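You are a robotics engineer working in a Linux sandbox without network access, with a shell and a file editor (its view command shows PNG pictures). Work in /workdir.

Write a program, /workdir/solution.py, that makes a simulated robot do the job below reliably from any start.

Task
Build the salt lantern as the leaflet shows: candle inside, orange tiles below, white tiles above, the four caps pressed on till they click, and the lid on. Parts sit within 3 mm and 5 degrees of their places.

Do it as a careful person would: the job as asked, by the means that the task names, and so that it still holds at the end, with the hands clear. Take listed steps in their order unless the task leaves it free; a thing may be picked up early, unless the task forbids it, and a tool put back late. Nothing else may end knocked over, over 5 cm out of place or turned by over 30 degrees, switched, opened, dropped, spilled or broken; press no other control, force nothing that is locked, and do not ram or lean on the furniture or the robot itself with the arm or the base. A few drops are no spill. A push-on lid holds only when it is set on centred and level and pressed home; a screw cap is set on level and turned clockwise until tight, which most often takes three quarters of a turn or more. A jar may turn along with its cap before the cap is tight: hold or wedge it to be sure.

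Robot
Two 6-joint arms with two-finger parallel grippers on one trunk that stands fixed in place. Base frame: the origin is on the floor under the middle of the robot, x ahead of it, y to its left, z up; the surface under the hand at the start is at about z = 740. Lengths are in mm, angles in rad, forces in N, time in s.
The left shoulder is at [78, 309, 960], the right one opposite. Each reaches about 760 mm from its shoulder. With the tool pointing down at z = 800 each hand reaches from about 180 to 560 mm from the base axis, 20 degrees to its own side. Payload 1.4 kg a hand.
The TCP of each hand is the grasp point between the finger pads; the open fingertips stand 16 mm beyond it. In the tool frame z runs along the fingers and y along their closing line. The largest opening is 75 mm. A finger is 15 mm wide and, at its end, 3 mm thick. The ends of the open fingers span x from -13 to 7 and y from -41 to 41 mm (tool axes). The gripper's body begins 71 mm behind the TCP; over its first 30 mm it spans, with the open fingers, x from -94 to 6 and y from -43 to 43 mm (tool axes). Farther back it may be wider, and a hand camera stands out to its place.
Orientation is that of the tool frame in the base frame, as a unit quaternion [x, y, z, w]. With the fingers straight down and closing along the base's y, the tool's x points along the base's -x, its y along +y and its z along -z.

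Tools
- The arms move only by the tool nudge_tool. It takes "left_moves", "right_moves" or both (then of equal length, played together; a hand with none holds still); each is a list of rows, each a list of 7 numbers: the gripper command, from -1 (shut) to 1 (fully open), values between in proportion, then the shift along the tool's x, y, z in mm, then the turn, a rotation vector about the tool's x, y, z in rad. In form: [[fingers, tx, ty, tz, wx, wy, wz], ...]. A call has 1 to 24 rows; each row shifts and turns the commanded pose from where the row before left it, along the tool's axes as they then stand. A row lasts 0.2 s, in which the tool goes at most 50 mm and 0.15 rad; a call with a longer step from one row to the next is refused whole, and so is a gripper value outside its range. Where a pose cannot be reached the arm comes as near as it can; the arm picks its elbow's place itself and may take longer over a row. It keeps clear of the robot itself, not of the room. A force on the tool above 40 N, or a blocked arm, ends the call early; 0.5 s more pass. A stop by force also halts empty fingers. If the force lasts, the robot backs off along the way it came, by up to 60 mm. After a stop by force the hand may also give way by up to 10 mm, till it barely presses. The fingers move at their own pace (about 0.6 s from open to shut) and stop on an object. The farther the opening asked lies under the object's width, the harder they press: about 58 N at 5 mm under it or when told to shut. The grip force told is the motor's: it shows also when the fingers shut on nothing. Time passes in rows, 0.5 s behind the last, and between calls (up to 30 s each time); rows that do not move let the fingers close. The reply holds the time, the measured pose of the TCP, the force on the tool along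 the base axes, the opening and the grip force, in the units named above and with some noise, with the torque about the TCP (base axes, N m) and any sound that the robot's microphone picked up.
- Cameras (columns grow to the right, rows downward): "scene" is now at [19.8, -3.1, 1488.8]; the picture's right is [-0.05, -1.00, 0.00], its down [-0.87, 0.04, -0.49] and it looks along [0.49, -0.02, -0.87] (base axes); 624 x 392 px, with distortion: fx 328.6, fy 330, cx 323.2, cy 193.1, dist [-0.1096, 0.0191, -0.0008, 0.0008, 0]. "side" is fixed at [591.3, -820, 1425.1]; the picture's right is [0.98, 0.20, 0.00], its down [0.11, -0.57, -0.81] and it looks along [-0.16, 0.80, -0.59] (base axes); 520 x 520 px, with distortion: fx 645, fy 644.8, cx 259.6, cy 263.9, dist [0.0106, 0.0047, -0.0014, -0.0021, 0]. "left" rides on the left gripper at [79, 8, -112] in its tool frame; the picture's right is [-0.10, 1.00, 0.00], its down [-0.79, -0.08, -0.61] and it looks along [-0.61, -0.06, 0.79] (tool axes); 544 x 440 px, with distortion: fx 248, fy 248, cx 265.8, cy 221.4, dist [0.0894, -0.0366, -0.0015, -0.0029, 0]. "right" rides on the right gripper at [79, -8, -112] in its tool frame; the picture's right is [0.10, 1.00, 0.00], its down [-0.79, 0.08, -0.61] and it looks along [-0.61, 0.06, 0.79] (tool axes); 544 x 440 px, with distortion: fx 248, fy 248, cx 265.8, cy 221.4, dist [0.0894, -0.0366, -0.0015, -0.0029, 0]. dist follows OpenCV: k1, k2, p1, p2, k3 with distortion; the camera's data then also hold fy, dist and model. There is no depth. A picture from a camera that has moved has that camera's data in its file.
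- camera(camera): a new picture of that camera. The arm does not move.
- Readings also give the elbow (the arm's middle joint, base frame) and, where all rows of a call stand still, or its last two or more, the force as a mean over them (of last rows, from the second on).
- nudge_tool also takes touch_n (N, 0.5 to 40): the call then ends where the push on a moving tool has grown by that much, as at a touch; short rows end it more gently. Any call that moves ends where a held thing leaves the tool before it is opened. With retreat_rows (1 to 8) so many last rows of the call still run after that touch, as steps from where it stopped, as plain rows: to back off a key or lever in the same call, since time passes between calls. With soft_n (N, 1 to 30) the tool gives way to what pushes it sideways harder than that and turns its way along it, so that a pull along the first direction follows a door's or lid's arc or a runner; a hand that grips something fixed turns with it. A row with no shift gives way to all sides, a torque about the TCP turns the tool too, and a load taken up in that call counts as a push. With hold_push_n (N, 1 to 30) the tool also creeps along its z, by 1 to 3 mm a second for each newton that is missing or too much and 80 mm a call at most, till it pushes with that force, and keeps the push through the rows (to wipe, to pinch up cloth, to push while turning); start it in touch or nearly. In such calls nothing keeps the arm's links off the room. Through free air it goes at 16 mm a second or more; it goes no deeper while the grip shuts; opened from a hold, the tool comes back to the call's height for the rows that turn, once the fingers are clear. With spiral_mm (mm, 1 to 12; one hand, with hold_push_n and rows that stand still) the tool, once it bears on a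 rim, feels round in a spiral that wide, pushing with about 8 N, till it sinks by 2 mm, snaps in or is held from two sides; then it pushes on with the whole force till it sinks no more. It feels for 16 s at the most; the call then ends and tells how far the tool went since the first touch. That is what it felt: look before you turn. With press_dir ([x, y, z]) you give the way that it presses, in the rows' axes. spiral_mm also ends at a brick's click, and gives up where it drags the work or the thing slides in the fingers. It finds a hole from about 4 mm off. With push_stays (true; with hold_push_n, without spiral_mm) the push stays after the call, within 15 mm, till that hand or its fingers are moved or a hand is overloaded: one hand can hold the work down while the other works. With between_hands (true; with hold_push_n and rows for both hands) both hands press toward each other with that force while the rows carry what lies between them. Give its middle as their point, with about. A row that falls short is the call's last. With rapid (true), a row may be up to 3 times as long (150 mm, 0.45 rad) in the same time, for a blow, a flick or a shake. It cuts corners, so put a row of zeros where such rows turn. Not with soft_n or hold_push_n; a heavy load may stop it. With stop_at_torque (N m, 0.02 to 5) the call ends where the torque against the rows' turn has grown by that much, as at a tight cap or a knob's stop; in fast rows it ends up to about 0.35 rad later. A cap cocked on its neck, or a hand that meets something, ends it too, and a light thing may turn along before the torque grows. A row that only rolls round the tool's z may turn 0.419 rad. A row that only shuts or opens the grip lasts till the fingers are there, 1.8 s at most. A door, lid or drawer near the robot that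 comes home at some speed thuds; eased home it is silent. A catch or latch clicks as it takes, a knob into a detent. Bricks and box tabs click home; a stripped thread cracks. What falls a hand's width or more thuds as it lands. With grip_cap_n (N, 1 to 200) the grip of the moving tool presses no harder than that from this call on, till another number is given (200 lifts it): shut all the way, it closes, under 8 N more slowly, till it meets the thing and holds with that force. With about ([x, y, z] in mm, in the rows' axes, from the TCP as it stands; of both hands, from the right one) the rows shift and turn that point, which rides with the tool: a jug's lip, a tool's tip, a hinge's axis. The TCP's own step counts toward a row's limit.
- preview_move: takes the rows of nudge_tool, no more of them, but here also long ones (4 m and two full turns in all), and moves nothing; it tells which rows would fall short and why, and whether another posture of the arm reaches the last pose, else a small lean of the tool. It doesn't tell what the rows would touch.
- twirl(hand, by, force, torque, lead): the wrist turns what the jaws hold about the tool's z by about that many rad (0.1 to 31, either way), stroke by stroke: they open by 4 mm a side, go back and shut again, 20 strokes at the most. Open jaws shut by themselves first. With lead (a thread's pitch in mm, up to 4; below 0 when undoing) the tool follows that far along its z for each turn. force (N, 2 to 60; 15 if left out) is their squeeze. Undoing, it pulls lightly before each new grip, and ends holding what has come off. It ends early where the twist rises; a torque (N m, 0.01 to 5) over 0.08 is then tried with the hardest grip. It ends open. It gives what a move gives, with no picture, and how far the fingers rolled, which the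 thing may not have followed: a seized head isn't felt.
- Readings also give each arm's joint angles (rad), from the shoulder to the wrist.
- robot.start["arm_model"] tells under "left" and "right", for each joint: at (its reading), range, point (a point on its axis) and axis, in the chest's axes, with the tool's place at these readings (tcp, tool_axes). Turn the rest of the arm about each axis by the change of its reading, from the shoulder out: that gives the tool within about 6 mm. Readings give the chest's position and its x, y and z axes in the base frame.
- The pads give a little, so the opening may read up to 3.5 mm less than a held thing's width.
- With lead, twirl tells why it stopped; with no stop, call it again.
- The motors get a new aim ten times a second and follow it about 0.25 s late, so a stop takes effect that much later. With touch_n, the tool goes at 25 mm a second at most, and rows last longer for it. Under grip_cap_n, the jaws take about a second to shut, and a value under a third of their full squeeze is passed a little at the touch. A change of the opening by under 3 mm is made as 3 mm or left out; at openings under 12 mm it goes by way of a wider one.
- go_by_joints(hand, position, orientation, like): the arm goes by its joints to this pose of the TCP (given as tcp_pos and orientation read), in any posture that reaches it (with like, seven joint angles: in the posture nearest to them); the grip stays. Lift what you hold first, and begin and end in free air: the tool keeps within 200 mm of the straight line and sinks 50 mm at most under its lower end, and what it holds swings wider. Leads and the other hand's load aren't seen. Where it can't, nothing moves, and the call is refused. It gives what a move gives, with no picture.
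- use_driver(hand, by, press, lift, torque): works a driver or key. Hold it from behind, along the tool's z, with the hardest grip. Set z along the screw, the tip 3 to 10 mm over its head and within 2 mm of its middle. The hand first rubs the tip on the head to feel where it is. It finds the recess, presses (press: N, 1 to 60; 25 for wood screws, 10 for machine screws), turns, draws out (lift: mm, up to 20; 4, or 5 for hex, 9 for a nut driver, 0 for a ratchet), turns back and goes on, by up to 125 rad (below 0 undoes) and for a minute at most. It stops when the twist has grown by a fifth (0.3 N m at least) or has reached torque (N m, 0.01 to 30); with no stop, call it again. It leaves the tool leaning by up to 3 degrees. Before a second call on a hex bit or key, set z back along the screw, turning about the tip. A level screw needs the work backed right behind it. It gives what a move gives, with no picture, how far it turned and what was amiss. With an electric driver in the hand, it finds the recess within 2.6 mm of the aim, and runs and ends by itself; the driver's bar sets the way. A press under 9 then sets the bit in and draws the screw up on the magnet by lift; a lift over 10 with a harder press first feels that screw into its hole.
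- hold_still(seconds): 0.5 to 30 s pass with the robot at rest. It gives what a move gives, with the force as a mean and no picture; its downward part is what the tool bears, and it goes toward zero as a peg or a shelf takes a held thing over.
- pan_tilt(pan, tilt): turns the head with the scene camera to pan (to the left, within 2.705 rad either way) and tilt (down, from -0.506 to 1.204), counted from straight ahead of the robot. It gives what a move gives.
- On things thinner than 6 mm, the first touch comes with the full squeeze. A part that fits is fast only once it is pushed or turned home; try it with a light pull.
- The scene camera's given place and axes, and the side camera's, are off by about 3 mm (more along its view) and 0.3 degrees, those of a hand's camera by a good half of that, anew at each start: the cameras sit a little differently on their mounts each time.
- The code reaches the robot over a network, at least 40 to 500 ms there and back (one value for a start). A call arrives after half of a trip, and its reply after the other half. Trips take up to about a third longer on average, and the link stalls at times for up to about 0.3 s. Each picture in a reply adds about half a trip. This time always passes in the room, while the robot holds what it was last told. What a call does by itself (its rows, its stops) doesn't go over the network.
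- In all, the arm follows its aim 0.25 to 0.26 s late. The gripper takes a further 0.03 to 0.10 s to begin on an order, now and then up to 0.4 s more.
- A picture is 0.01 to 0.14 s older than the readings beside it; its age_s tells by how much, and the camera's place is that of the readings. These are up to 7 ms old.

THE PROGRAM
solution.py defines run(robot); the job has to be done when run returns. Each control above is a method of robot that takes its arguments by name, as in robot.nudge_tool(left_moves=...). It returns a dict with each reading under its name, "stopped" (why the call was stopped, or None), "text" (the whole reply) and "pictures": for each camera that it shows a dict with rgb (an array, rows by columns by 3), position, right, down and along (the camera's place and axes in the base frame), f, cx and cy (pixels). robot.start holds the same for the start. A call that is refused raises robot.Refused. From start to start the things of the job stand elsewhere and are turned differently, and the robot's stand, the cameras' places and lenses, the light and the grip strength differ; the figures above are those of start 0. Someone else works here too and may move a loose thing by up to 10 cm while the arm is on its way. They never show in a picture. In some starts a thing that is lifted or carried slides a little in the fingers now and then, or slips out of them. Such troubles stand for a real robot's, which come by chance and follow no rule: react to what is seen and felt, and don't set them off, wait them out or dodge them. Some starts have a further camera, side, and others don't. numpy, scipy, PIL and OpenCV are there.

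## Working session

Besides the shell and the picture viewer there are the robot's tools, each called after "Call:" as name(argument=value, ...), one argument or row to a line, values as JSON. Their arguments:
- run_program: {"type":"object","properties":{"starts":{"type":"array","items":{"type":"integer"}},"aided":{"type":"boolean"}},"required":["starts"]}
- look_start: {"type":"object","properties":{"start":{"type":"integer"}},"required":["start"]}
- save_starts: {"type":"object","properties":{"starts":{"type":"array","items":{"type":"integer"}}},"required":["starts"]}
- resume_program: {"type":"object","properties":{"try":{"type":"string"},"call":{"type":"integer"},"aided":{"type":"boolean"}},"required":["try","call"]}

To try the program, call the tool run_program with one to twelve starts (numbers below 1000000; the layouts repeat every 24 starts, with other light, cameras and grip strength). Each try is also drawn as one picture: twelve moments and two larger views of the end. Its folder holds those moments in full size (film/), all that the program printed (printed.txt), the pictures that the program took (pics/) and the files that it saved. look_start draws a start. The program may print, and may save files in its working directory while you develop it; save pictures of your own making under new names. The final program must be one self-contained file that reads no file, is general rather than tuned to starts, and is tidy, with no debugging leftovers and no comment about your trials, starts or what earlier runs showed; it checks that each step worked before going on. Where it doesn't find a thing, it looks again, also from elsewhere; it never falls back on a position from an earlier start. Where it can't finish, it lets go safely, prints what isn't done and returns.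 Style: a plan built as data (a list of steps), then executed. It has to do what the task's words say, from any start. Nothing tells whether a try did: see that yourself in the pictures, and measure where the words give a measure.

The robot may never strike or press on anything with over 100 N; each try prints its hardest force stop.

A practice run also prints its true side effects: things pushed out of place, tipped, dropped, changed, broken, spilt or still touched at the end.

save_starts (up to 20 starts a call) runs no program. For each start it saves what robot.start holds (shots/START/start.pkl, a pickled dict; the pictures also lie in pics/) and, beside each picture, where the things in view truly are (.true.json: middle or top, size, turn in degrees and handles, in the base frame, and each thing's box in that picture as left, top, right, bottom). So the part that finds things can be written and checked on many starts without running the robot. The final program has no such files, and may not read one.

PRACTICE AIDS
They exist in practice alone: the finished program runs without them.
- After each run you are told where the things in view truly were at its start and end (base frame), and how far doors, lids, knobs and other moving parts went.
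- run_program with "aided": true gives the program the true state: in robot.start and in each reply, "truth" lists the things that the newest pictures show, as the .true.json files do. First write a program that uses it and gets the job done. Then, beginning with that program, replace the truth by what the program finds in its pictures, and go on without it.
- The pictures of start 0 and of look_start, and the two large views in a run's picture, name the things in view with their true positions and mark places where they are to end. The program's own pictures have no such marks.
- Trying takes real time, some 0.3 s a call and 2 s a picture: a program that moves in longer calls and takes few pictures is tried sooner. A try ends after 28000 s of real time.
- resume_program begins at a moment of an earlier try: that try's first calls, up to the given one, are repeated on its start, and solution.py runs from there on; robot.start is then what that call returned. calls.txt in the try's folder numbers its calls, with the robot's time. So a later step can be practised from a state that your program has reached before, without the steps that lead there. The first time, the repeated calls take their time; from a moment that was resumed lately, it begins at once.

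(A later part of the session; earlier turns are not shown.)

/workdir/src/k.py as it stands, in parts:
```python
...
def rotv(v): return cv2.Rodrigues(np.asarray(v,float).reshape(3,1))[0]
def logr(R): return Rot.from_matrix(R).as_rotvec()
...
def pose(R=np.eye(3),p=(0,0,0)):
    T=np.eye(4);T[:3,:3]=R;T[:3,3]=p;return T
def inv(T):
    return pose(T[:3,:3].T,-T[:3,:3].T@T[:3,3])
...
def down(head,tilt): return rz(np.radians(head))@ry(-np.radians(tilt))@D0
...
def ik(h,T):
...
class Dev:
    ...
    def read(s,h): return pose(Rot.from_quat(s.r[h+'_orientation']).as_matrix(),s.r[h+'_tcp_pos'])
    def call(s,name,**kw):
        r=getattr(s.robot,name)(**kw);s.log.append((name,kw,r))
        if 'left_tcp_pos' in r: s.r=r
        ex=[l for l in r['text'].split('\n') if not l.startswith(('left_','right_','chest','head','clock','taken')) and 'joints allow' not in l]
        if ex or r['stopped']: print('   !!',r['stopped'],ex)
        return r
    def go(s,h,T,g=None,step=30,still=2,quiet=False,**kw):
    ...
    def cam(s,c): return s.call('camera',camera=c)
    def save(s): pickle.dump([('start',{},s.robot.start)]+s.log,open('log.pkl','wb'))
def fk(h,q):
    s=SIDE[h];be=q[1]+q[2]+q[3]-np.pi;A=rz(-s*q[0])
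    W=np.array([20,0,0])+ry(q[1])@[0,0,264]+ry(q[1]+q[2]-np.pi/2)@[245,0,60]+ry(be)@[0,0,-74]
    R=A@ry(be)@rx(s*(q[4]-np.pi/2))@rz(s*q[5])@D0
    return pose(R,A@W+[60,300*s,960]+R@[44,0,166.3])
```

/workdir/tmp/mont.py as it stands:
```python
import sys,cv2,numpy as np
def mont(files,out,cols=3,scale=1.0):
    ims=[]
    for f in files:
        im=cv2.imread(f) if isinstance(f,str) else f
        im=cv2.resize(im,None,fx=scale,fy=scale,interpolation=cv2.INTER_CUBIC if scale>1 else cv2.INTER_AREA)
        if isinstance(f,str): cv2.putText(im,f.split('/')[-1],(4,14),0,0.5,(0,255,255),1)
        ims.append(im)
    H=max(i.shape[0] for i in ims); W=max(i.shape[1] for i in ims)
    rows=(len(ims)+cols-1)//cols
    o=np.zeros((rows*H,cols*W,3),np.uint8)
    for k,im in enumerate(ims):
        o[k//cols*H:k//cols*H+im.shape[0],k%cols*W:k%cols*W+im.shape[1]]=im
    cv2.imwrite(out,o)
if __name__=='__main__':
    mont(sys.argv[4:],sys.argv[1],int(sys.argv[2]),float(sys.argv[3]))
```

View /workdir/tmp/a.png

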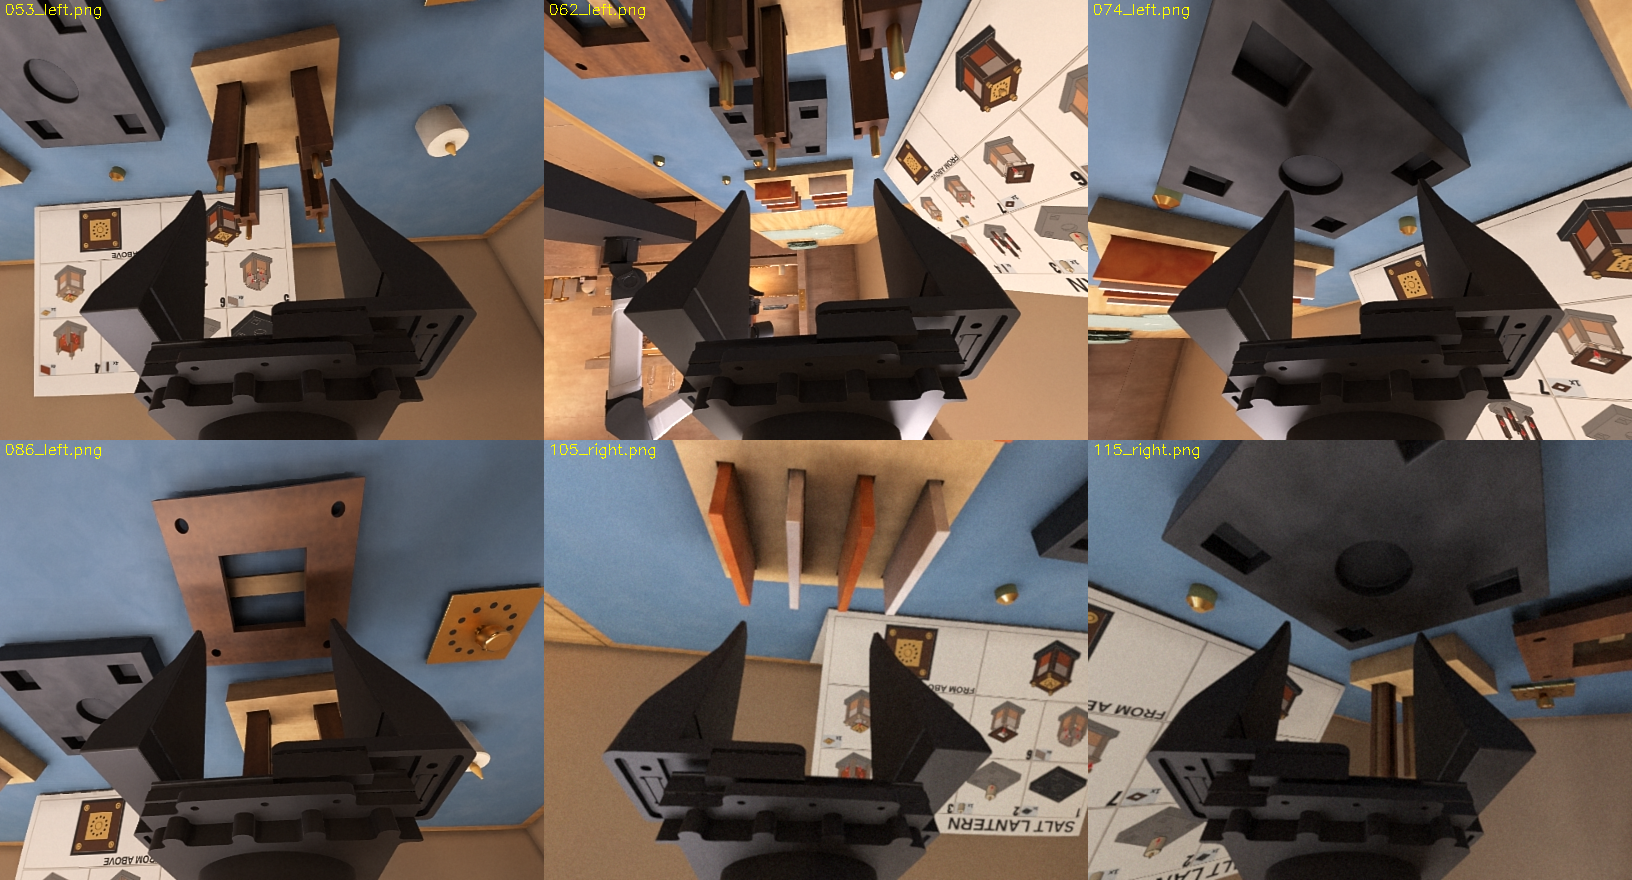

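View /workdir/tmp/b.png

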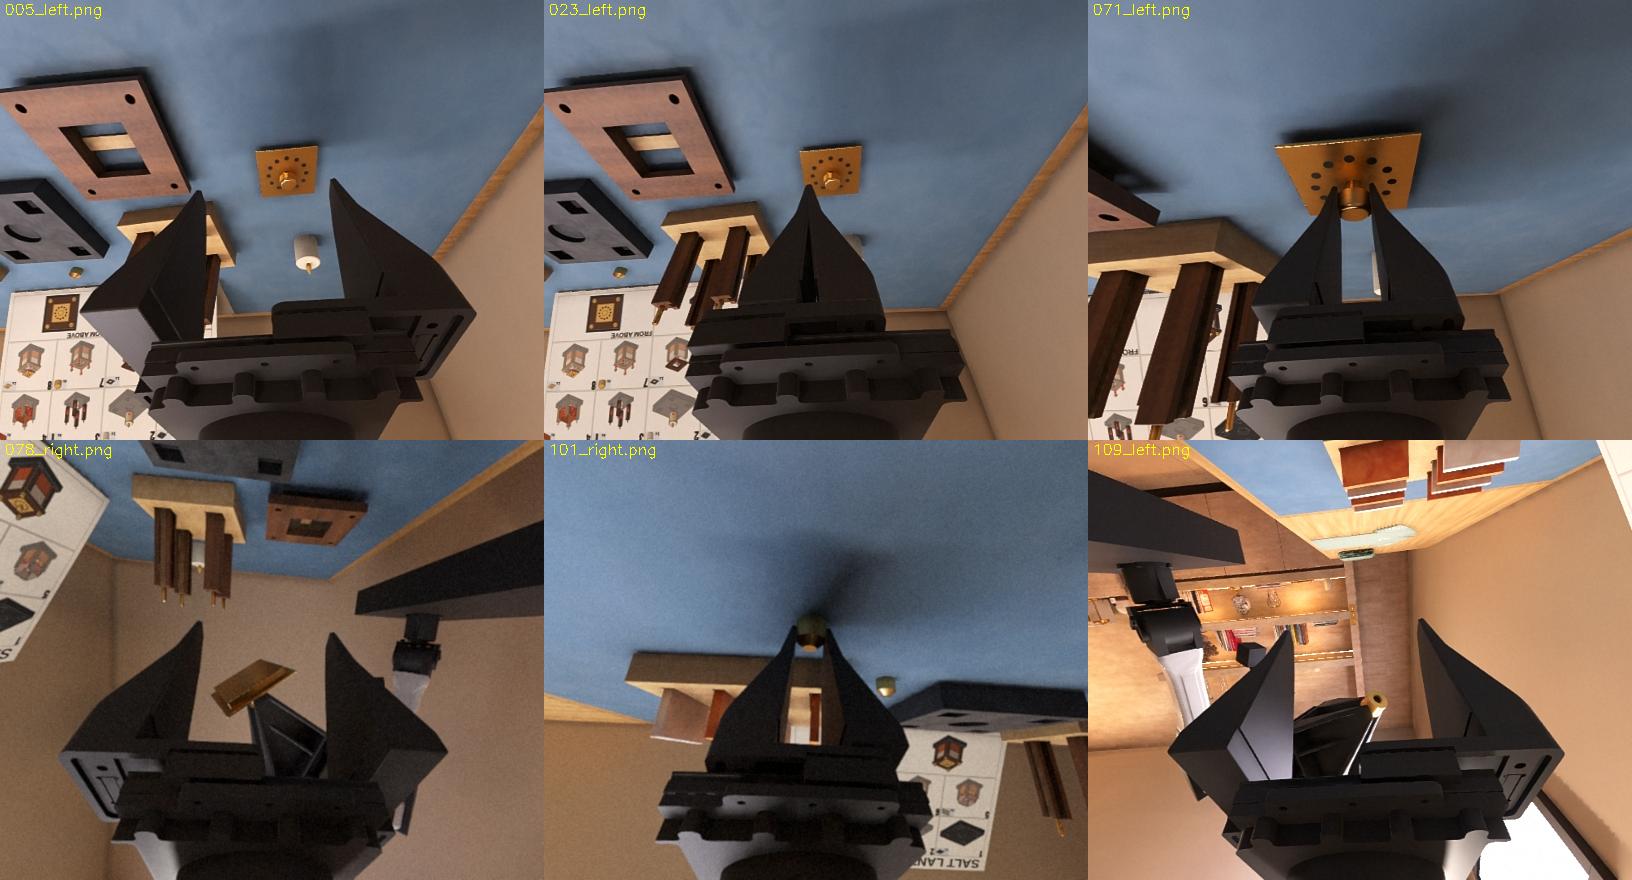

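```bash
cd /workdir && cat > tmp/exp4.py <<'EOF'
def run(robot):
    np.set_printoptions(precision=2,suppress=True,linewidth=200)
    d=Dev(robot);rng=np.random.default_rng(0)
    def play(h,qs):
        rows=[];T0=d.cmd[h]
        for q in qs:
            T=fk(h,q);E=inv(T0)@T;rows.append([float(x) for x in [d.g[h],*E[:3,3],*logr(E[:3,:3])]]);T0=T
        d.call('nudge_tool',**{h+'_moves':rows});d.cmd[h]=T0
        return ik(h,d.read(h))
    def rep(tag,h,q,qd):
        print(tag,np.degrees(q-qd),fk(h,q)[:3,3]-fk(h,qd)[:3,3],d.r['clock'])
    h='left'
    T=pose(down(0,35),[470,-20,880]);d.go(h,pose(down(0,35),[400,200,960]));d.go(h,pose(down(0,35),[470,-20,960]));d.go(h,T,g=-0.4);q0=ik(h,T);print(np.degrees(q0))
    print('steps');
    for s in list(np.arange(0.15,1.6,.15))+list(np.arange(1.35,-.3,-.15)):
        qd=q0+np.radians(s)*np.array([.5,1,-1,1,1,1]);q=play(h,[qd]*3);print('%.2f'%s,np.degrees(q-q0),np.degrees(q-qd))
        if int(round(s/.15))%3==0: d.cam(h)
    B=np.radians([.2,.4,-.45,.55,.4,.35])
    for name,amp in(('fast1',[(-1)**i*a for i,a in enumerate(np.linspace(3,.5,12))]),('fast2',[(-1)**i*a for i,a in enumerate(np.linspace(2,.7,8))]),('slow1',[(-1)**i*a for i,a in enumerate(np.linspace(2,.6,8)) for k in(0,1)]),('slow2',[(-1)**i*a for i,a in enumerate(np.linspace(1.5,.7,5)) for k in(0,1)]),('none',[])):
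        for k in range(6):
            qd=ik(h,pose(rotv(rng.normal(0,.005,3))@T[:3,:3],T[:3,3]+rng.normal(0,2,3)))
            q=play(h,[qd]+[qd+B*a for a in amp]+[qd]*2);rep(name,h,q,qd)
            if k%2: d.cam(h)
    d.save()
EOF
cat src/k.py tmp/exp4.py > solution.py
```

```text
(no output)
```

Call:
run_program(
  starts=[0],
)

```text
start 0: the program ran to its end; ended at 130 s after 77 calls; force stops 0; side effects: none; picture: runs/007_start0/film.png
truly, at the start (base frame, mm): battery candle middle [574.0, 345.0, 771.0], turned 95.0 degrees; grooved post middle [497.0, 186.0, 822.0], turned 5.0 degrees; grooved post middle [503.0, 116.0, 822.0], turned 5.0 degrees; grooved post middle [573.0, 121.0, 822.0], turned -175.0 degrees; grooved post middle [567.0, 191.0, 822.0], turned -175.0 degrees; orange salt tile middle [432.0, -232.0, 777.0], turned 5.0 degrees; orange salt tile middle [555.0, -261.0, 777.0], turned 5.0 degrees; orange salt tile middle [439.0, -311.0, 777.0], turned 5.0 degrees; orange salt tile middle [563.0, -341.0, 777.0], turned 5.0 degrees; white salt tile middle [552.0, -221.0, 777.0], turned 5.0 degrees; white salt tile middle [436.0, -271.0, 777.0], turned 5.0 degrees; white salt tile middle [559.0, -301.0, 777.0], turned 5.0 degrees; white salt tile middle [443.0, -351.0, 777.0], turned 5.0 degrees; walnut top frame middle [368.0, 134.0, 759.0], turned -89.0 degrees; brass lantern lid middle [424.0, 318.0, 755.0], turned -180.0 degrees; brass cap middle [241.0, -141.0, 748.0], turned -149.0 degrees
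truly, at the end (base frame, mm): battery candle middle [574.0, 345.0, 771.0], turned 95.0 degrees; grooved post middle [497.0, 186.0, 822.0], turned 5.0 degrees; grooved post middle [503.0, 116.0, 822.0], turned 5.0 degrees; grooved post middle [573.0, 121.0, 822.0], turned -175.0 degrees; grooved post middle [567.0, 191.0, 822.0], turned -175.0 degrees; orange salt tile middle [432.0, -232.0, 777.0], turned 5.0 degrees; orange salt tile middle [555.0, -261.0, 777.0], turned 5.0 degrees; orange salt tile middle [439.0, -311.0, 777.0], turned 5.0 degrees; orange salt tile middle [563.0, -341.0, 777.0], turned 5.0 degrees; white salt tile middle [552.0, -221.0, 777.0], turned 5.0 degrees; white salt tile middle [436.0, -271.0, 777.0], turned 5.0 degrees; white salt tile middle [559.0, -301.0, 777.0], turned 5.0 degrees; white salt tile middle [443.0, -351.0, 777.0], turned 5.0 degrees; walnut top frame middle [368.0, 134.0, 759.0], turned -89.0 degrees; brass lantern lid middle [424.0, 318.0, 755.0], turned -180.0 degrees; brass cap middle [241.0, -141.0, 748.0], turned -149.0 degrees
-0.85  0.92  0.19  0.28]
0.30 [ 0.27  1.06 -1.31  1.38  0.63  0.72] [ 0.12  0.76 -1.01  1.08  0.33  0.42]
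0.15 [ 0.33  0.73 -0.75  0.79  0.8   0.3 ] [ 0.26  0.58 -0.6   0.64  0.65  0.15]
0.00 [ 0.33  0.73 -0.75  0.79  0.8   0.3 ] [ 0.33  0.73 -0.75  0.79  0.8   0.3 ]
-0.15 [ 0.03  0.28 -0.14  0.18 -0.11  0.01] [ 0.11  0.43 -0.29  0.33  0.04  0.16]
-0.30 [ 0.05  0.19 -0.1   0.34  0.02  0.14] [ 0.2   0.49 -0.4   0.64  0.32  0.44]
fast1 [ 0.01  0.08  0.16 -0.3  -0.08 -0.03] [-0.01 -0.43 -1.32] 38.8
fast1 [-0.04  0.02  0.    0.12 -0.12 -0.14] [-0.37  0.45 -0.38] 42.4
fast1 [-0.12 -0.08 -0.03  0.06  0.11  0.11] [0.86 0.99 0.83] 46.2
fast1 [-0.13  0.04 -0.   -0.01  0.02  0.18] [ 0.77  0.83 -0.3 ] 49.9
fast1 [ 0.01  0.16 -0.08  0.02  0.02  0.08] [ 0.04 -0.18 -0.94] 53.7
fast1 [-0.07  0.11 -0.12  0.17 -0.06  0.05] [ 0.12  0.47 -0.51] 57.3
fast2 [-0.   -0.03 -0.47  0.24 -0.11 -0.07] [ 0.81 -1.08  2.57] 60.3
fast2 [-0.03  0.24 -0.03  0.26  0.2   0.18] [-0.37  1.38 -2.12] 63.2
fast2 [-0.11  0.11 -0.54  0.35 -0.03  0.07] [ 1.32 -0.09  1.59] 66.2
fast2 [-0.06  0.09 -0.49  0.49 -0.27  0.03] [ 0.11 -0.43  1.22] 69.0
fast2 [-0.09 -0.01 -0.18  0.27 -0.18 -0.09] [0.09 0.44 0.62] 72.0
fast2 [ 0.02  0.03 -0.49  0.33  0.14  0.15] [ 0.91 -0.6   2.13] 74.8
slow1 [-0.01 -0.13 -0.02  0.1   0.09  0.  ] [0.14 0.32 1.23] 79.4
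slow1 [-0.01 -0.04  0.3  -0.11 -0.03 -0.02] [-0.73  0.66 -1.22] 83.9
slow1 [-0.04  0.12 -0.43  0.44 -0.28  0.14] [-0.19 -0.59  0.62] 88.5
slow1 [ 0.04  0.03 -0.07  0.05 -0.17 -0.06] [-0.43 -0.7  -0.06] 92.9
slow1 [-0.01  0.09 -0.13  0.07 -0.2   0.08] [-0.1  -0.61 -0.28] 97.5
slow1 [-0.03 -0.02  0.09 -0.24 -0.09 -0.08] [ 0.46 -0.27 -0.04] 101.9
slow2 [ 0.05  0.11  0.1  -0.24  0.19  0.08] [ 0.28 -0.15 -1.1 ] 105.3
slow2 [ 0.06  0.34 -0.56  0.41  0.14  0.2 ] [ 0.35 -0.69 -0.23] 108.5
slow2 [-0.01  0.22 -0.59  0.42 -0.11  0.19] [ 0.55 -0.93  0.84] 111.9
slow2 [-0.02  0.32 -0.54  0.52 -0.01  0.32] [ 0.16 -0.21 -0.44] 115.1
slow2 [ 0.   -0.05 -0.25  0.34 -0.08  0.18] [-0.18 -0.3   1.4 ] 118.5
slow2 [ 0.05  0.09 -0.19  0.42  0.06  0.27] [-0.85  0.16 -0.27] 121.7
none [-0.34  0.   -0.04  0.24 -0.44  0.14] [ 0.62  1.81 -0.36] 123.1
none [-0.12  0.13 -0.14  0.13 -0.13 -0.08] [ 0.42  0.62 -0.63] 124.3
none [-0.14  0.44  0.11 -0.12 -0.27 -0.09] [-0.2   0.87 -4.4 ] 125.7
none [-0.11 -0.16 -0.56  0.21 -0.46 -0.19] [ 1.4  -1.57  3.97] 127.0
none [-0.04 -0.09 -0.03 -0.15 -0.46  0.1 ] [ 0.1  -1.43  0.86] 128.4
none [-0.03  0.01 -0.51  0.42  0.11  0.28] [ 0.94 -0.23  2.28] 129.6
```

```bash
cd /workdir && head -26 runs/007_start0/printed.txt; python3 - <<'EOF'
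import pickle
L=pickle.load(open('runs/007_start0/log.pkl','rb'))
print(L[5][2]['text'])
print(L[0][2].keys())
print(L[0][2]['text'][:3000])
EOF
```

```text
left go [400. 200. 960.] m0.95 err [-1.1 -0.4  0.3] [-0.36  0.09  0.01] [2.4, 0.3, 0.5] 74.9 2.8
left go [470. -20. 960.] m0.58 err [-0.3  2.1  2.8] [-0.37 -0.17 -0.36] [-0.4, 1.5, -1.2] 74.9 5.4
left go [470. -20. 880.] m0.89 err [0.  0.3 4.3] [-0.11 -0.17 -0.03] [0.3, 0.0, 0.1] 22.3 7.1
[ 42.38  41.17  74.37  37.1  112.75  36.78]
steps
0.15 [ 0.   -0.39 -0.09  0.34  0.1  -0.05] [-0.07 -0.54  0.06  0.19 -0.05 -0.2 ]
0.30 [ 0.01 -0.24 -0.31  0.36  0.04  0.08] [-0.14 -0.54 -0.01  0.06 -0.26 -0.22]
0.45 [ 0.01 -0.24 -0.31  0.36  0.04  0.08] [-0.21 -0.69  0.14 -0.09 -0.41 -0.37]
0.60 [ 0.15  0.37 -0.79  0.91  0.27  0.43] [-0.15 -0.23 -0.19  0.31 -0.33 -0.17]
0.75 [ 0.16  0.41 -0.76  0.84  0.27  0.44] [-0.21 -0.34 -0.01  0.09 -0.48 -0.31]
0.90 [ 0.16  0.41 -0.76  0.84  0.27  0.44] [-0.29 -0.49  0.14 -0.06 -0.63 -0.46]
1.05 [ 0.33  0.94 -1.4   1.27  0.66  0.82] [-0.2  -0.11 -0.35  0.22 -0.39 -0.23]
1.20 [ 0.33  0.94 -1.4   1.27  0.66  0.82] [-0.27 -0.26 -0.2   0.07 -0.54 -0.38]
1.35 [ 0.49  0.92 -1.21  1.1   1.01  1.14] [-0.18 -0.43  0.14 -0.25 -0.34 -0.21]
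1.50 [ 0.52  1.   -1.36  1.25  1.11  1.16] [-0.23 -0.5   0.14 -0.25 -0.39 -0.34]
1.35 [ 0.57  1.11 -1.57  1.47  1.06  1.24] [-0.11 -0.24 -0.22  0.12 -0.29 -0.11]
1.20 [ 0.57  1.11 -1.57  1.47  1.06  1.24] [-0.03 -0.09 -0.37  0.27 -0.14  0.04]
1.05 [ 0.64  1.06 -1.57  1.47  1.19  1.4 ] [ 0.12  0.01 -0.52  0.42  0.14  0.35]
0.90 [ 0.46  1.12 -1.59  1.5   1.1   1.13] [ 0.01  0.22 -0.69  0.6   0.2   0.23]
0.75 [ 0.46  1.12 -1.59  1.5   1.1   1.13] [ 0.08  0.37 -0.84  0.75  0.35  0.38]
0.60 [ 0.37  1.09 -1.32  1.37  1.05  0.95] [ 0.07  0.49 -0.72  0.77  0.45  0.35]
0.45 [ 0.29  1.07 -1.3   1.37  0.64  0.73] [ 0.06  0.62 -0.85  0.92  0.19  0.28]
0.30 [ 0.27  1.06 -1.31  1.38  0.63  0.72] [ 0.12  0.76 -1.01  1.08  0.33  0.42]
0.15 [ 0.33  0.73 -0.75  0.79  0.8   0.3 ] [ 0.26  0.58 -0.6   0.64  0.65  0.15]
0.00 [ 0.33  0.73 -0.75  0.79  0.8   0.3 ] [ 0.33  0.73 -0.75  0.79  0.8   0.3 ]
-0.15 [ 0.03  0.28 -0.14  0.18 -0.11  0.01] [ 0.11  0.43 -0.29  0.33  0.04  0.16]
clock: 9.7
left_tcp_pos: [470.3, -20.3, 883.4]
left_orientation: [-0.001, 0.953, -0.001, 0.302]
left_ft_force: [0.0, -0.8, 1.3]
left_mean force: [0.16, -0.05, 0.71]
left_ft_torque: [0.01, 0.03, -0.01]
left_gripper_width: 22.3
left_gripper_force: 0.1
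left_joint angles: [0.74, 0.714, 0.0, 1.295, 0.653, 1.97, 0.642]
left_elbow: [202.1, 170.1, 1160.0]
right_tcp_pos: [241.0, -487.0, 962.9]
right_orientation: [0.002, 1.0, -0.011, -0.001]
right_ft_force: [0.2, -0.6, 0.3]
right_mean force: [-0.14, -0.17, -0.01]
right_ft_torque: [0.01, -0.01, 0.02]
right_gripper_width: 74.9
right_gripper_force: 0.0
right_joint angles: [-0.684, 0.07, 0.0, 1.822, 1.239, 1.588, -0.681]
right_elbow: [89.9, -324.0, 1223.2]
left joints allow a turn about the tool's z of: [2.793, -1.396]
chest position: [0.1, 0.0, 960.0]
chest axes: [[1.0, 0.0, 0.0], [0.0, 1.0, 0.0], [0.0, 0.0, 1.0]]
head pan, tilt: [-0.047, 1.059]
dict_keys(['stopped', 'text', 'clock', 'left_tcp_pos', 'left_orientation', 'left_ft_force', 'left_ft_torque', 'left_gripper_width', 'left_gripper_force', 'left_joint angles', 'left_elbow', 'right_tcp_pos', 'right_orientation', 'right_ft_force', 'right_ft_torque', 'right_gripper_width', 'right_gripper_force', 'right_joint angles', 'right_elbow', 'chest position', 'chest axes', 'head pan, tilt', 'pictures', 'arm_model'])
clock: 0.0
left_tcp_pos: [277.7, 437.0, 962.1]
left_orientation: [-0.001, 1.0, 0.008, -0.003]
left_ft_force: [-0.3, 0.7, 0.1]
left_ft_torque: [0.05, -0.01, 0.02]
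left_gripper_width: 74.9
left_gripper_force: 0.0
left_joint angles: [-0.475, 0.089, 0.0, 1.805, 1.246, 1.587, -0.471]
left_elbow: [98.9, 320.2, 1223.1]
right_tcp_pos: [240.9, -486.9, 962.9]
right_orientation: [0.002, 1.0, -0.011, -0.001]
right_ft_force: [0.3, -0.3, 0.5]
right_ft_torque: [-0.01, 0.03, 0.0]
right_gripper_width: 74.9
right_gripper_force: 0.0
right_joint angles: [-0.684, 0.07, 0.0, 1.822, 1.239, 1.588, -0.681]
right_elbow: [89.9, -324.0, 1223.2]
chest position: [0.1, 0.0, 960.0]
chest axes: [[1.0, -0.0004, 0.0], [0.0004, 1.0, 0.0], [0.0, 0.0, 1.0]]
head pan, tilt: [-0.047, 1.059]
```

```bash
cd /workdir && cat > tmp/exp5.py <<'EOF'
def run(robot):
    np.set_printoptions(precision=2,suppress=True,linewidth=200)
    d=Dev(robot);rng=np.random.default_rng(0)
    def play(h,qs):
        rows=[];T0=d.cmd[h]
        for q in qs:
            T=fk(h,q);E=inv(T0)@T;rows.append([float(x) for x in [d.g[h],*E[:3,3],*logr(E[:3,:3])]]);T0=T
        d.call('nudge_tool',**{h+'_moves':rows});d.cmd[h]=T0
        return ik(h,d.read(h))
    h='left'
    T=pose(down(0,35),[470,-20,880]);d.go(h,pose(down(0,35),[400,200,960]));d.go(h,pose(down(0,35),[470,-20,960]));d.go(h,T,g=-0.4);q0=ik(h,T)
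    B=np.radians([.2,.4,-.45,.55,.4,.35])
    S=np.radians([.6,0,-1,0,1,1])
    def up(T,z): return ik(h,pose(p=[0,0,z])@T)
    pats={
     'A':lambda T:[up(T,10)+S]*2+[up(T,10)]*2+[up(T,0)]*3,
     'B':lambda T:[up(T,10)+S]*2+[up(T,10)]*2+[up(T,z) for z in(8,6,4,2,0,0,0)],
     'C':lambda T:[up(T,10)+2*S]*2+[up(T,0)]*3,
     'D':lambda T:[up(T,10)+2*S]*2+[up(T,10*a)+2*S*a for a in(.75,.5,.25,0,0,0)],
     'E':lambda T:[up(T,0)+B*a for a in(4,-4,4,-3.5,3,-2.5,2,-2,2,-2,2,0,0,0)],
     'F':lambda T:[up(T,8-i)+B*3*(-1)**i for i in range(9)]+[up(T,0)]*3,
     'G':lambda T:[up(T,20)]*2+[up(T,z) for z in(15,10,5,0,0,0)],
    }
    out=[]
    for name,p in pats.items():
        E=[];Q=[]
        for k in range(8):
            Td=pose(rotv(rng.normal(0,.005,3))@T[:3,:3],T[:3,3]+rng.normal(0,1.5,3))
            q=play(h,p(Td));E.append(d.read(h)[:3,3]-Td[:3,3]);Q.append(np.degrees(q-ik(h,Td)));print(name,E[-1],Q[-1])
        out.append((name,np.mean(E,0),np.std(E,0),np.mean(Q,0),np.std(Q,0)))
    for o in out: print(*o)
EOF
cat src/k.py tmp/exp5.py > solution.py
```

```text
(no output)
```

Call:
run_program(
  starts=[0],
)

```text
start 0: the program ran to its end; ended at 146 s after 59 calls; force stops 0; side effects: none; picture: runs/008_start0/film.png
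truly, at the start (base frame, mm): battery candle middle [574.0, 345.0, 771.0], turned 95.0 degrees; grooved post middle [497.0, 186.0, 822.0], turned 5.0 degrees; grooved post middle [503.0, 116.0, 822.0], turned 5.0 degrees; grooved post middle [573.0, 121.0, 822.0], turned -175.0 degrees; grooved post middle [567.0, 191.0, 822.0], turned -175.0 degrees; orange salt tile middle [432.0, -232.0, 777.0], turned 5.0 degrees; orange salt tile middle [555.0, -261.0, 777.0], turned 5.0 degrees; orange salt tile middle [439.0, -311.0, 777.0], turned 5.0 degrees; orange salt tile middle [563.0, -341.0, 777.0], turned 5.0 degrees; white salt tile middle [552.0, -221.0, 777.0], turned 5.0 degrees; white salt tile middle [436.0, -271.0, 777.0], turned 5.0 degrees; white salt tile middle [559.0, -301.0, 777.0], turned 5.0 degrees; white salt tile middle [443.0, -351.0, 777.0], turned 5.0 degrees; walnut top frame middle [368.0, 134.0, 759.0], turned -89.0 degrees; brass lantern lid middle [424.0, 318.0, 755.0], turned -180.0 degrees; brass cap middle [241.0, -141.0, 748.0], turned -149.0 degrees
truly, at the end (base frame, mm): battery candle middle [574.0, 345.0, 771.0], turned 95.0 degrees; grooved post middle [497.0, 186.0, 822.0], turned 5.0 degrees; grooved post middle [503.0, 116.0, 822.0], turned 5.0 degrees; grooved post middle [573.0, 121.0, 822.0], turned -175.0 degrees; grooved post middle [567.0, 191.0, 822.0], turned -175.0 degrees; orange salt tile middle [432.0, -232.0, 777.0], turned 5.0 degrees; orange salt tile middle [555.0, -261.0, 777.0], turned 5.0 degrees; orange salt tile middle [439.0, -311.0, 777.0], turned 5.0 degrees; orange salt tile middle [563.0, -341.0, 777.0], turned 5.0 degrees; white salt tile middle [552.0, -221.0, 777.0], turned 5.0 degrees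; white salt tile middle [436.0, -271.0, 777.0], turned 5.0 degrees; white salt tile middle [559.0, -301.0, 777.0], turned 5.0 degrees; white salt tile middle [443.0, -351.0, 777.0], turned 5.0 degrees; walnut top frame middle [368.0, 134.0, 759.0], turned -89.0 degrees; brass lantern lid middle [424.0, 318.0, 755.0], turned -180.0 degrees; brass cap middle [241.0, -141.0, 748.0], turned -149.0 degrees
0.21]
D [-0.13 -1.13  6.13] [ 0.33 -0.41 -0.53  0.66  0.79  0.34]
D [-0.47 -0.97  2.64] [ 0.27 -0.2  -0.16  0.24  0.56  0.43]
D [-0.74 -2.1   2.66] [ 0.23 -0.08 -0.44  0.4   0.06  0.19]
D [-0.8  -0.54  2.32] [ 0.17 -0.13 -0.3   0.51  0.23  0.17]
D [ 0.21 -0.98  5.86] [ 0.17 -0.35 -0.63  0.7   0.37  0.23]
E [ 0.24 -0.48  1.68] [ 0.05  0.24 -0.85  0.82  0.09  0.01]
E [0.02 0.11 2.11] [-0.03 -0.13 -0.28  0.4  -0.06  0.01]
E [0.44 0.61 3.53] [-0.05 -0.13 -0.59  0.77  0.11  0.08]
E [0.13 0.59 2.55] [-0.    0.01 -0.65  0.85  0.2   0.11]
E [ 0.6  -0.08  2.22] [ 0.01 -0.02 -0.45  0.42  0.13 -0.03]
E [ 0.56 -0.4   1.73] [ 0.05  0.23 -0.81  0.73  0.18 -0.  ]
E [ 0.51 -1.01  4.01] [ 0.04  0.05 -1.03  1.    0.02  0.2 ]
E [-0.05 -0.14  2.51] [ 0.07  0.1  -0.8   0.93  0.18 -0.01]
F [ 0.23 -0.54  1.2 ] [ 0.03  0.44 -1.16  1.14  0.03  0.11]
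F [-0.17 -0.1   1.76] [ 0.1   0.21 -0.84  0.99  0.31  0.28]
F [-0.48 -0.7   1.86] [ 0.1   0.26 -0.99  1.13  0.09  0.27]
F [-0.22 -0.    0.52] [ 0.06  0.08 -0.29  0.39  0.17  0.18]
F [-0.82  0.02  2.04] [ 0.11 -0.15 -0.22  0.49  0.18  0.03]
F [-0.69  0.56  3.13] [ 0.06 -0.17 -0.47  0.86  0.2   0.17]
F [ 0.37 -0.08  0.76] [ 0.03  0.23 -0.61  0.61  0.21  0.27]
F [ 0.03 -0.59  1.  ] [ 0.1   0.04 -0.27  0.23  0.21  0.15]
G [-0.55  0.14  2.67] [ 0.11 -0.1  -0.47  0.7   0.19 -0.24]
G [ 0.05 -0.81  5.85] [ 0.1  -0.14 -1.09  1.22  0.11 -0.05]
G [-0.64 -0.49  1.94] [ 0.05  0.09 -0.71  0.88 -0.11 -0.03]
G [-1.22 -1.5   5.99] [ 0.24 -0.34 -0.8   1.15  0.18  0.53]
G [-0.17 -0.69  5.83] [ 0.04 -0.36 -0.71  0.93 -0.05  0.2 ]
G [ 0.04 -0.05  4.75] [ 0.05 -0.35 -0.43  0.64  0.19  0.15]
G [-0.94 -0.8   5.34] [ 0.1  -0.39 -0.58  0.94 -0.05  0.31]
G [-1.46 -1.04  5.11] [ 0.11 -0.71  0.08  0.3  -0.24  0.18]
A [-0.11 -0.79  4.01] [0.65 0.57 1.15] [ 0.15 -0.33 -0.25  0.33  0.29  0.21] [0.09 0.19 0.33 0.28 0.14 0.19]
B [-0.37 -0.4   4.54] [0.47 0.5  1.44] [ 0.12 -0.35 -0.37  0.6   0.24  0.19] [0.08 0.24 0.28 0.24 0.15 0.15]
C [-0.63 -1.4   5.84] [0.65 0.73 2.1 ] [ 0.23 -0.34 -0.69  0.86  0.23  0.09] [0.09 0.14 0.31 0.3  0.08 0.14]
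D [-0.26 -0.91  4.18] [0.64 0.63 1.73] [ 0.22 -0.2  -0.54  0.66  0.47  0.27] [0.06 0.12 0.34 0.32 0.25 0.11]
E [ 0.3  -0.1   2.54] [0.24 0.51 0.78] [ 0.02  0.04 -0.68  0.74  0.11  0.05] [0.04 0.13 0.22 0.21 0.08 0.07]
F [-0.22 -0.18  1.53] [0.4  0.39 0.79] [ 0.07  0.12 -0.61  0.73  0.18  0.18] [0.03 0.2  0.33 0.33 0.08 0.08]
G [-0.61 -0.66  4.69] [0.53 0.49 1.44] [ 0.1  -0.29 -0.59  0.85  0.03  0.13] [0.06 0.22 0.32 0.28 0.15 0.22]
```

```bash
cd /workdir && ls -la --time-style=full-iso runs/008_start0 | head; python3 - <<'EOF'
import pickle,json,numpy as np
for s in range(24):
    S=pickle.load(open(f'shots/{s}/start.pkl','rb'));T=json.load(open(f'shots/{s}/pics/000_scene.true.json'))['things']
    z=[t['foot_top_z'][0] for t in T if 'candle' in t['name'] or 'lid' in t['name']]
    print(s,z,S['left_tcp_pos'],S['left_orientation'],S['right_tcp_pos'],S['right_orientation'],S['head pan, tilt'],S['chest position'],np.round(S['pictures']['scene']['position']))
EOF
python3 tmp/mont.py tmp/a.png 4 0.72 $(for s in 0 1 2 3 4 5 6 7 8 9 10 11 12 13 14 15 16 17 18 19 20 21 22 23; do echo shots/$s/pics/000_scene.png; done)
```

```text
total 1256
drwxr-xr-x 4 agent agent    4096 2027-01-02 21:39:21.751851388 +0000 .
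drwxr-xr-x 8 agent agent    4096 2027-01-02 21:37:55.647848726 +0000 ..
-rw-r--r-- 1 agent agent    1244 1970-01-01 00:00:00.000000000 +0000 calls.txt
drwxr-xr-x 2 agent agent    4096 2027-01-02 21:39:21.723851387 +0000 film
-rw-r--r-- 1 agent agent 1246713 1970-01-01 00:00:00.000000000 +0000 film.png
drwxr-xr-x 2 agent agent    4096 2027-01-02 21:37:55.994747056 +0000 pics
-rw-r--r-- 1 agent agent    4397 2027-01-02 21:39:15.487851194 +0000 printed.txt
-rw-r--r-- 1 agent agent    5138 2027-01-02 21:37:55.656264968 +0000 solution.py
0 [740.0, 740.0] [277.7, 437.0, 962.1] [-0.001, 1.0, 0.008, -0.003] [240.9, -486.9, 962.9] [0.002, 1.0, -0.011, -0.001] [-0.047, 1.059] [0.1, 0.0, 960.0] [  20.   -3. 1489.]
1 [740.0, 740.0] [283.4, 434.3, 961.9] [-0.002, 1.0, 0.009, -0.005] [236.0, -490.6, 962.6] [0.0, 1.0, 0.001, -0.001] [0.243, 1.047] [0.1, -0.0, 959.9] [  19.   16. 1490.]
2 [740.0, 740.0] [271.9, 36.0, 964.2] [0.002, 1.0, -0.001, 0.004] [345.5, -195.4, 963.5] [0.002, 1.0, 0.006, 0.007] [0.005, 1.025] [-0.0, 0.2, 960.0] [  25.    0. 1486.]
3 [740.0, 740.0] [284.9, 428.6, 961.4] [-0.002, 1.0, 0.01, -0.002] [342.9, -196.1, 963.9] [0.001, 1.0, 0.004, 0.001] [-0.239, 1.052] [0.2, 0.2, 959.9] [  18.  -16. 1489.]
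4 [740.0, 740.0] [308.1, 381.8, 962.1] [-0.003, 1.0, 0.009, 0.0] [191.5, -526.4, 1012.6] [0.001, 1.0, -0.008, 0.0] [-0.089, 1.093] [0.1, -0.1, 960.0] [  17.   -6. 1487.]
5 [740.0, 740.0] [277.4, 442.2, 1012.9] [-0.002, 1.0, 0.01, 0.001] [282.5, -178.9, 1024.4] [0.001, 1.0, 0.006, 0.004] [-0.133, 1.023] [0.1, -0.1, 959.8] [  22.   -9. 1491.]
6 [740.0, 740.0] [303.0, 387.7, 960.1] [0.002, 1.0, 0.008, -0.007] [196.3, -522.8, 1027.1] [0.001, 1.0, -0.007, -0.001] [-0.302, 0.963] [-0.0, -0.0, 959.9] [  23.  -21. 1495.]
7 [740.0, 740.0] [291.6, 415.5, 962.9] [-0.002, 1.0, 0.009, -0.002] [314.9, -238.3, 963.9] [0.001, 1.0, 0.003, 0.002] [0.126, 1.021] [0.0, -0.1, 959.9] [  22.    8. 1491.]
8 [740.0, 740.0] [296.0, 405.8, 964.1] [-0.002, 1.0, 0.006, -0.001] [294.8, -261.3, 963.8] [0.0, 1.0, 0.004, -0.001] [-0.377, 1.093] [-0.0, 0.2, 959.9] [  13.  -24. 1487.]
9 [740.0, 740.0] [305.0, 139.7, 1002.8] [0.0, 1.0, 0.001, 0.004] [251.3, -479.6, 1021.0] [0.003, 1.0, -0.01, 0.002] [0.161, 1.049] [0.1, 0.0, 960.0] [  20.   11. 1490.]
10 [740.0, 740.0] [284.1, 425.3, 983.8] [-0.001, 1.0, 0.008, -0.004] [350.4, -182.5, 963.6] [0.001, 1.0, 0.004, 0.001] [0.009, 1.073] [0.0, -0.0, 959.9] [1.900e+01 1.000e+00 1.488e+03]
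11 [740.0, 740.0] [308.3, 372.0, 962.9] [-0.002, 1.0, 0.009, -0.004] [321.7, -344.1, 963.9] [-0.003, 1.0, 0.001, 0.011] [-0.213, 1.108] [-0.0, -0.1, 960.1] [  15.  -13. 1486.]
12 [740.0, 740.0] [299.5, 397.1, 962.8] [0.0, 1.0, 0.009, -0.006] [351.2, -331.2, 963.8] [-0.003, 1.0, 0.003, 0.001] [-0.01, 1.065] [-0.2, 0.0, 960.1] [ 2.000e+01 -1.000e+00  1.488e+03]
13 [740.0, 740.0] [268.2, 49.6, 964.6] [0.002, 1.0, -0.006, 0.001] [355.6, -242.4, 963.5] [0.0, 1.0, 0.003, -0.004] [-0.051, 0.986] [0.2, 0.0, 959.8] [  24.   -4. 1494.]
14 [740.0, 740.0] [287.7, 425.8, 962.0] [-0.002, 1.0, 0.007, 0.002] [232.7, -498.5, 963.1] [0.003, 1.0, -0.006, 0.002] [-0.093, 1.072] [0.1, 0.0, 960.0] [  19.   -6. 1488.]
15 [740.0, 740.0] [292.1, 416.0, 961.5] [0.001, 1.0, 0.002, -0.006] [221.9, -503.7, 1023.0] [0.002, 1.0, -0.01, 0.0] [-0.038, 1.033] [-0.0, 0.1, 959.9] [  22.   -3. 1490.]
16 [740.0, 740.0] [296.3, 404.9, 991.8] [-0.002, 1.0, 0.008, -0.003] [281.7, -180.0, 1018.8] [0.002, 1.0, 0.004, 0.003] [-0.127, 1.201] [0.2, 0.1, 959.9] [  10.   -7. 1480.]
17 [740.0, 740.0] [306.2, 387.8, 963.7] [-0.002, 1.0, 0.01, 0.0] [342.0, -279.4, 963.8] [0.001, 1.0, 0.003, 0.0] [0.038, 0.995] [-0.1, -0.2, 959.9] [  24.    3. 1493.]
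18 [740.0, 740.0] [308.8, 373.9, 962.9] [-0.001, 1.0, 0.009, -0.004] [328.9, -364.9, 963.7] [-0.003, 1.0, 0.003, 0.004] [-0.195, 1.007] [0.1, 0.2, 960.0] [  22.  -13. 1492.]
19 [740.0, 740.0] [301.4, 395.6, 961.8] [-0.001, 1.0, 0.011, -0.004] [322.9, -334.8, 964.1] [-0.003, 1.0, -0.003, 0.002] [-0.26, 1.114] [0.0, -0.0, 959.9] [  14.  -16. 1485.]
20 [740.0, 740.0] [269.6, 42.4, 964.9] [0.001, 1.0, -0.005, 0.0] [340.2, -295.1, 963.7] [-0.003, 1.0, 0.004, 0.003] [0.045, 1.019] [-0.0, -0.0, 960.0] [  22.    3. 1492.]
21 [740.0, 740.0] [303.1, 390.8, 960.5] [-0.002, 1.0, 0.011, -0.004] [295.7, -262.3, 995.5] [0.003, 1.0, 0.003, 0.003] [0.045, 1.098] [-0.3, -0.1, 959.8] [  17.    3. 1486.]
22 [740.0, 740.0] [304.9, 382.6, 961.2] [0.001, 1.0, 0.008, -0.007] [192.0, -525.4, 963.5] [0.0, 1.0, -0.007, -0.001] [-0.206, 1.201] [0.0, 0.1, 959.9] [   9.  -11. 1480.]
23 [740.0, 740.0] [297.1, 407.2, 962.4] [-0.002, 1.0, 0.011, -0.001] [323.0, -225.1, 963.7] [0.0, 1.0, 0.003, -0.003] [-0.147, 1.103] [-0.0, -0.1, 959.9] [  16.   -9. 1486.]
```

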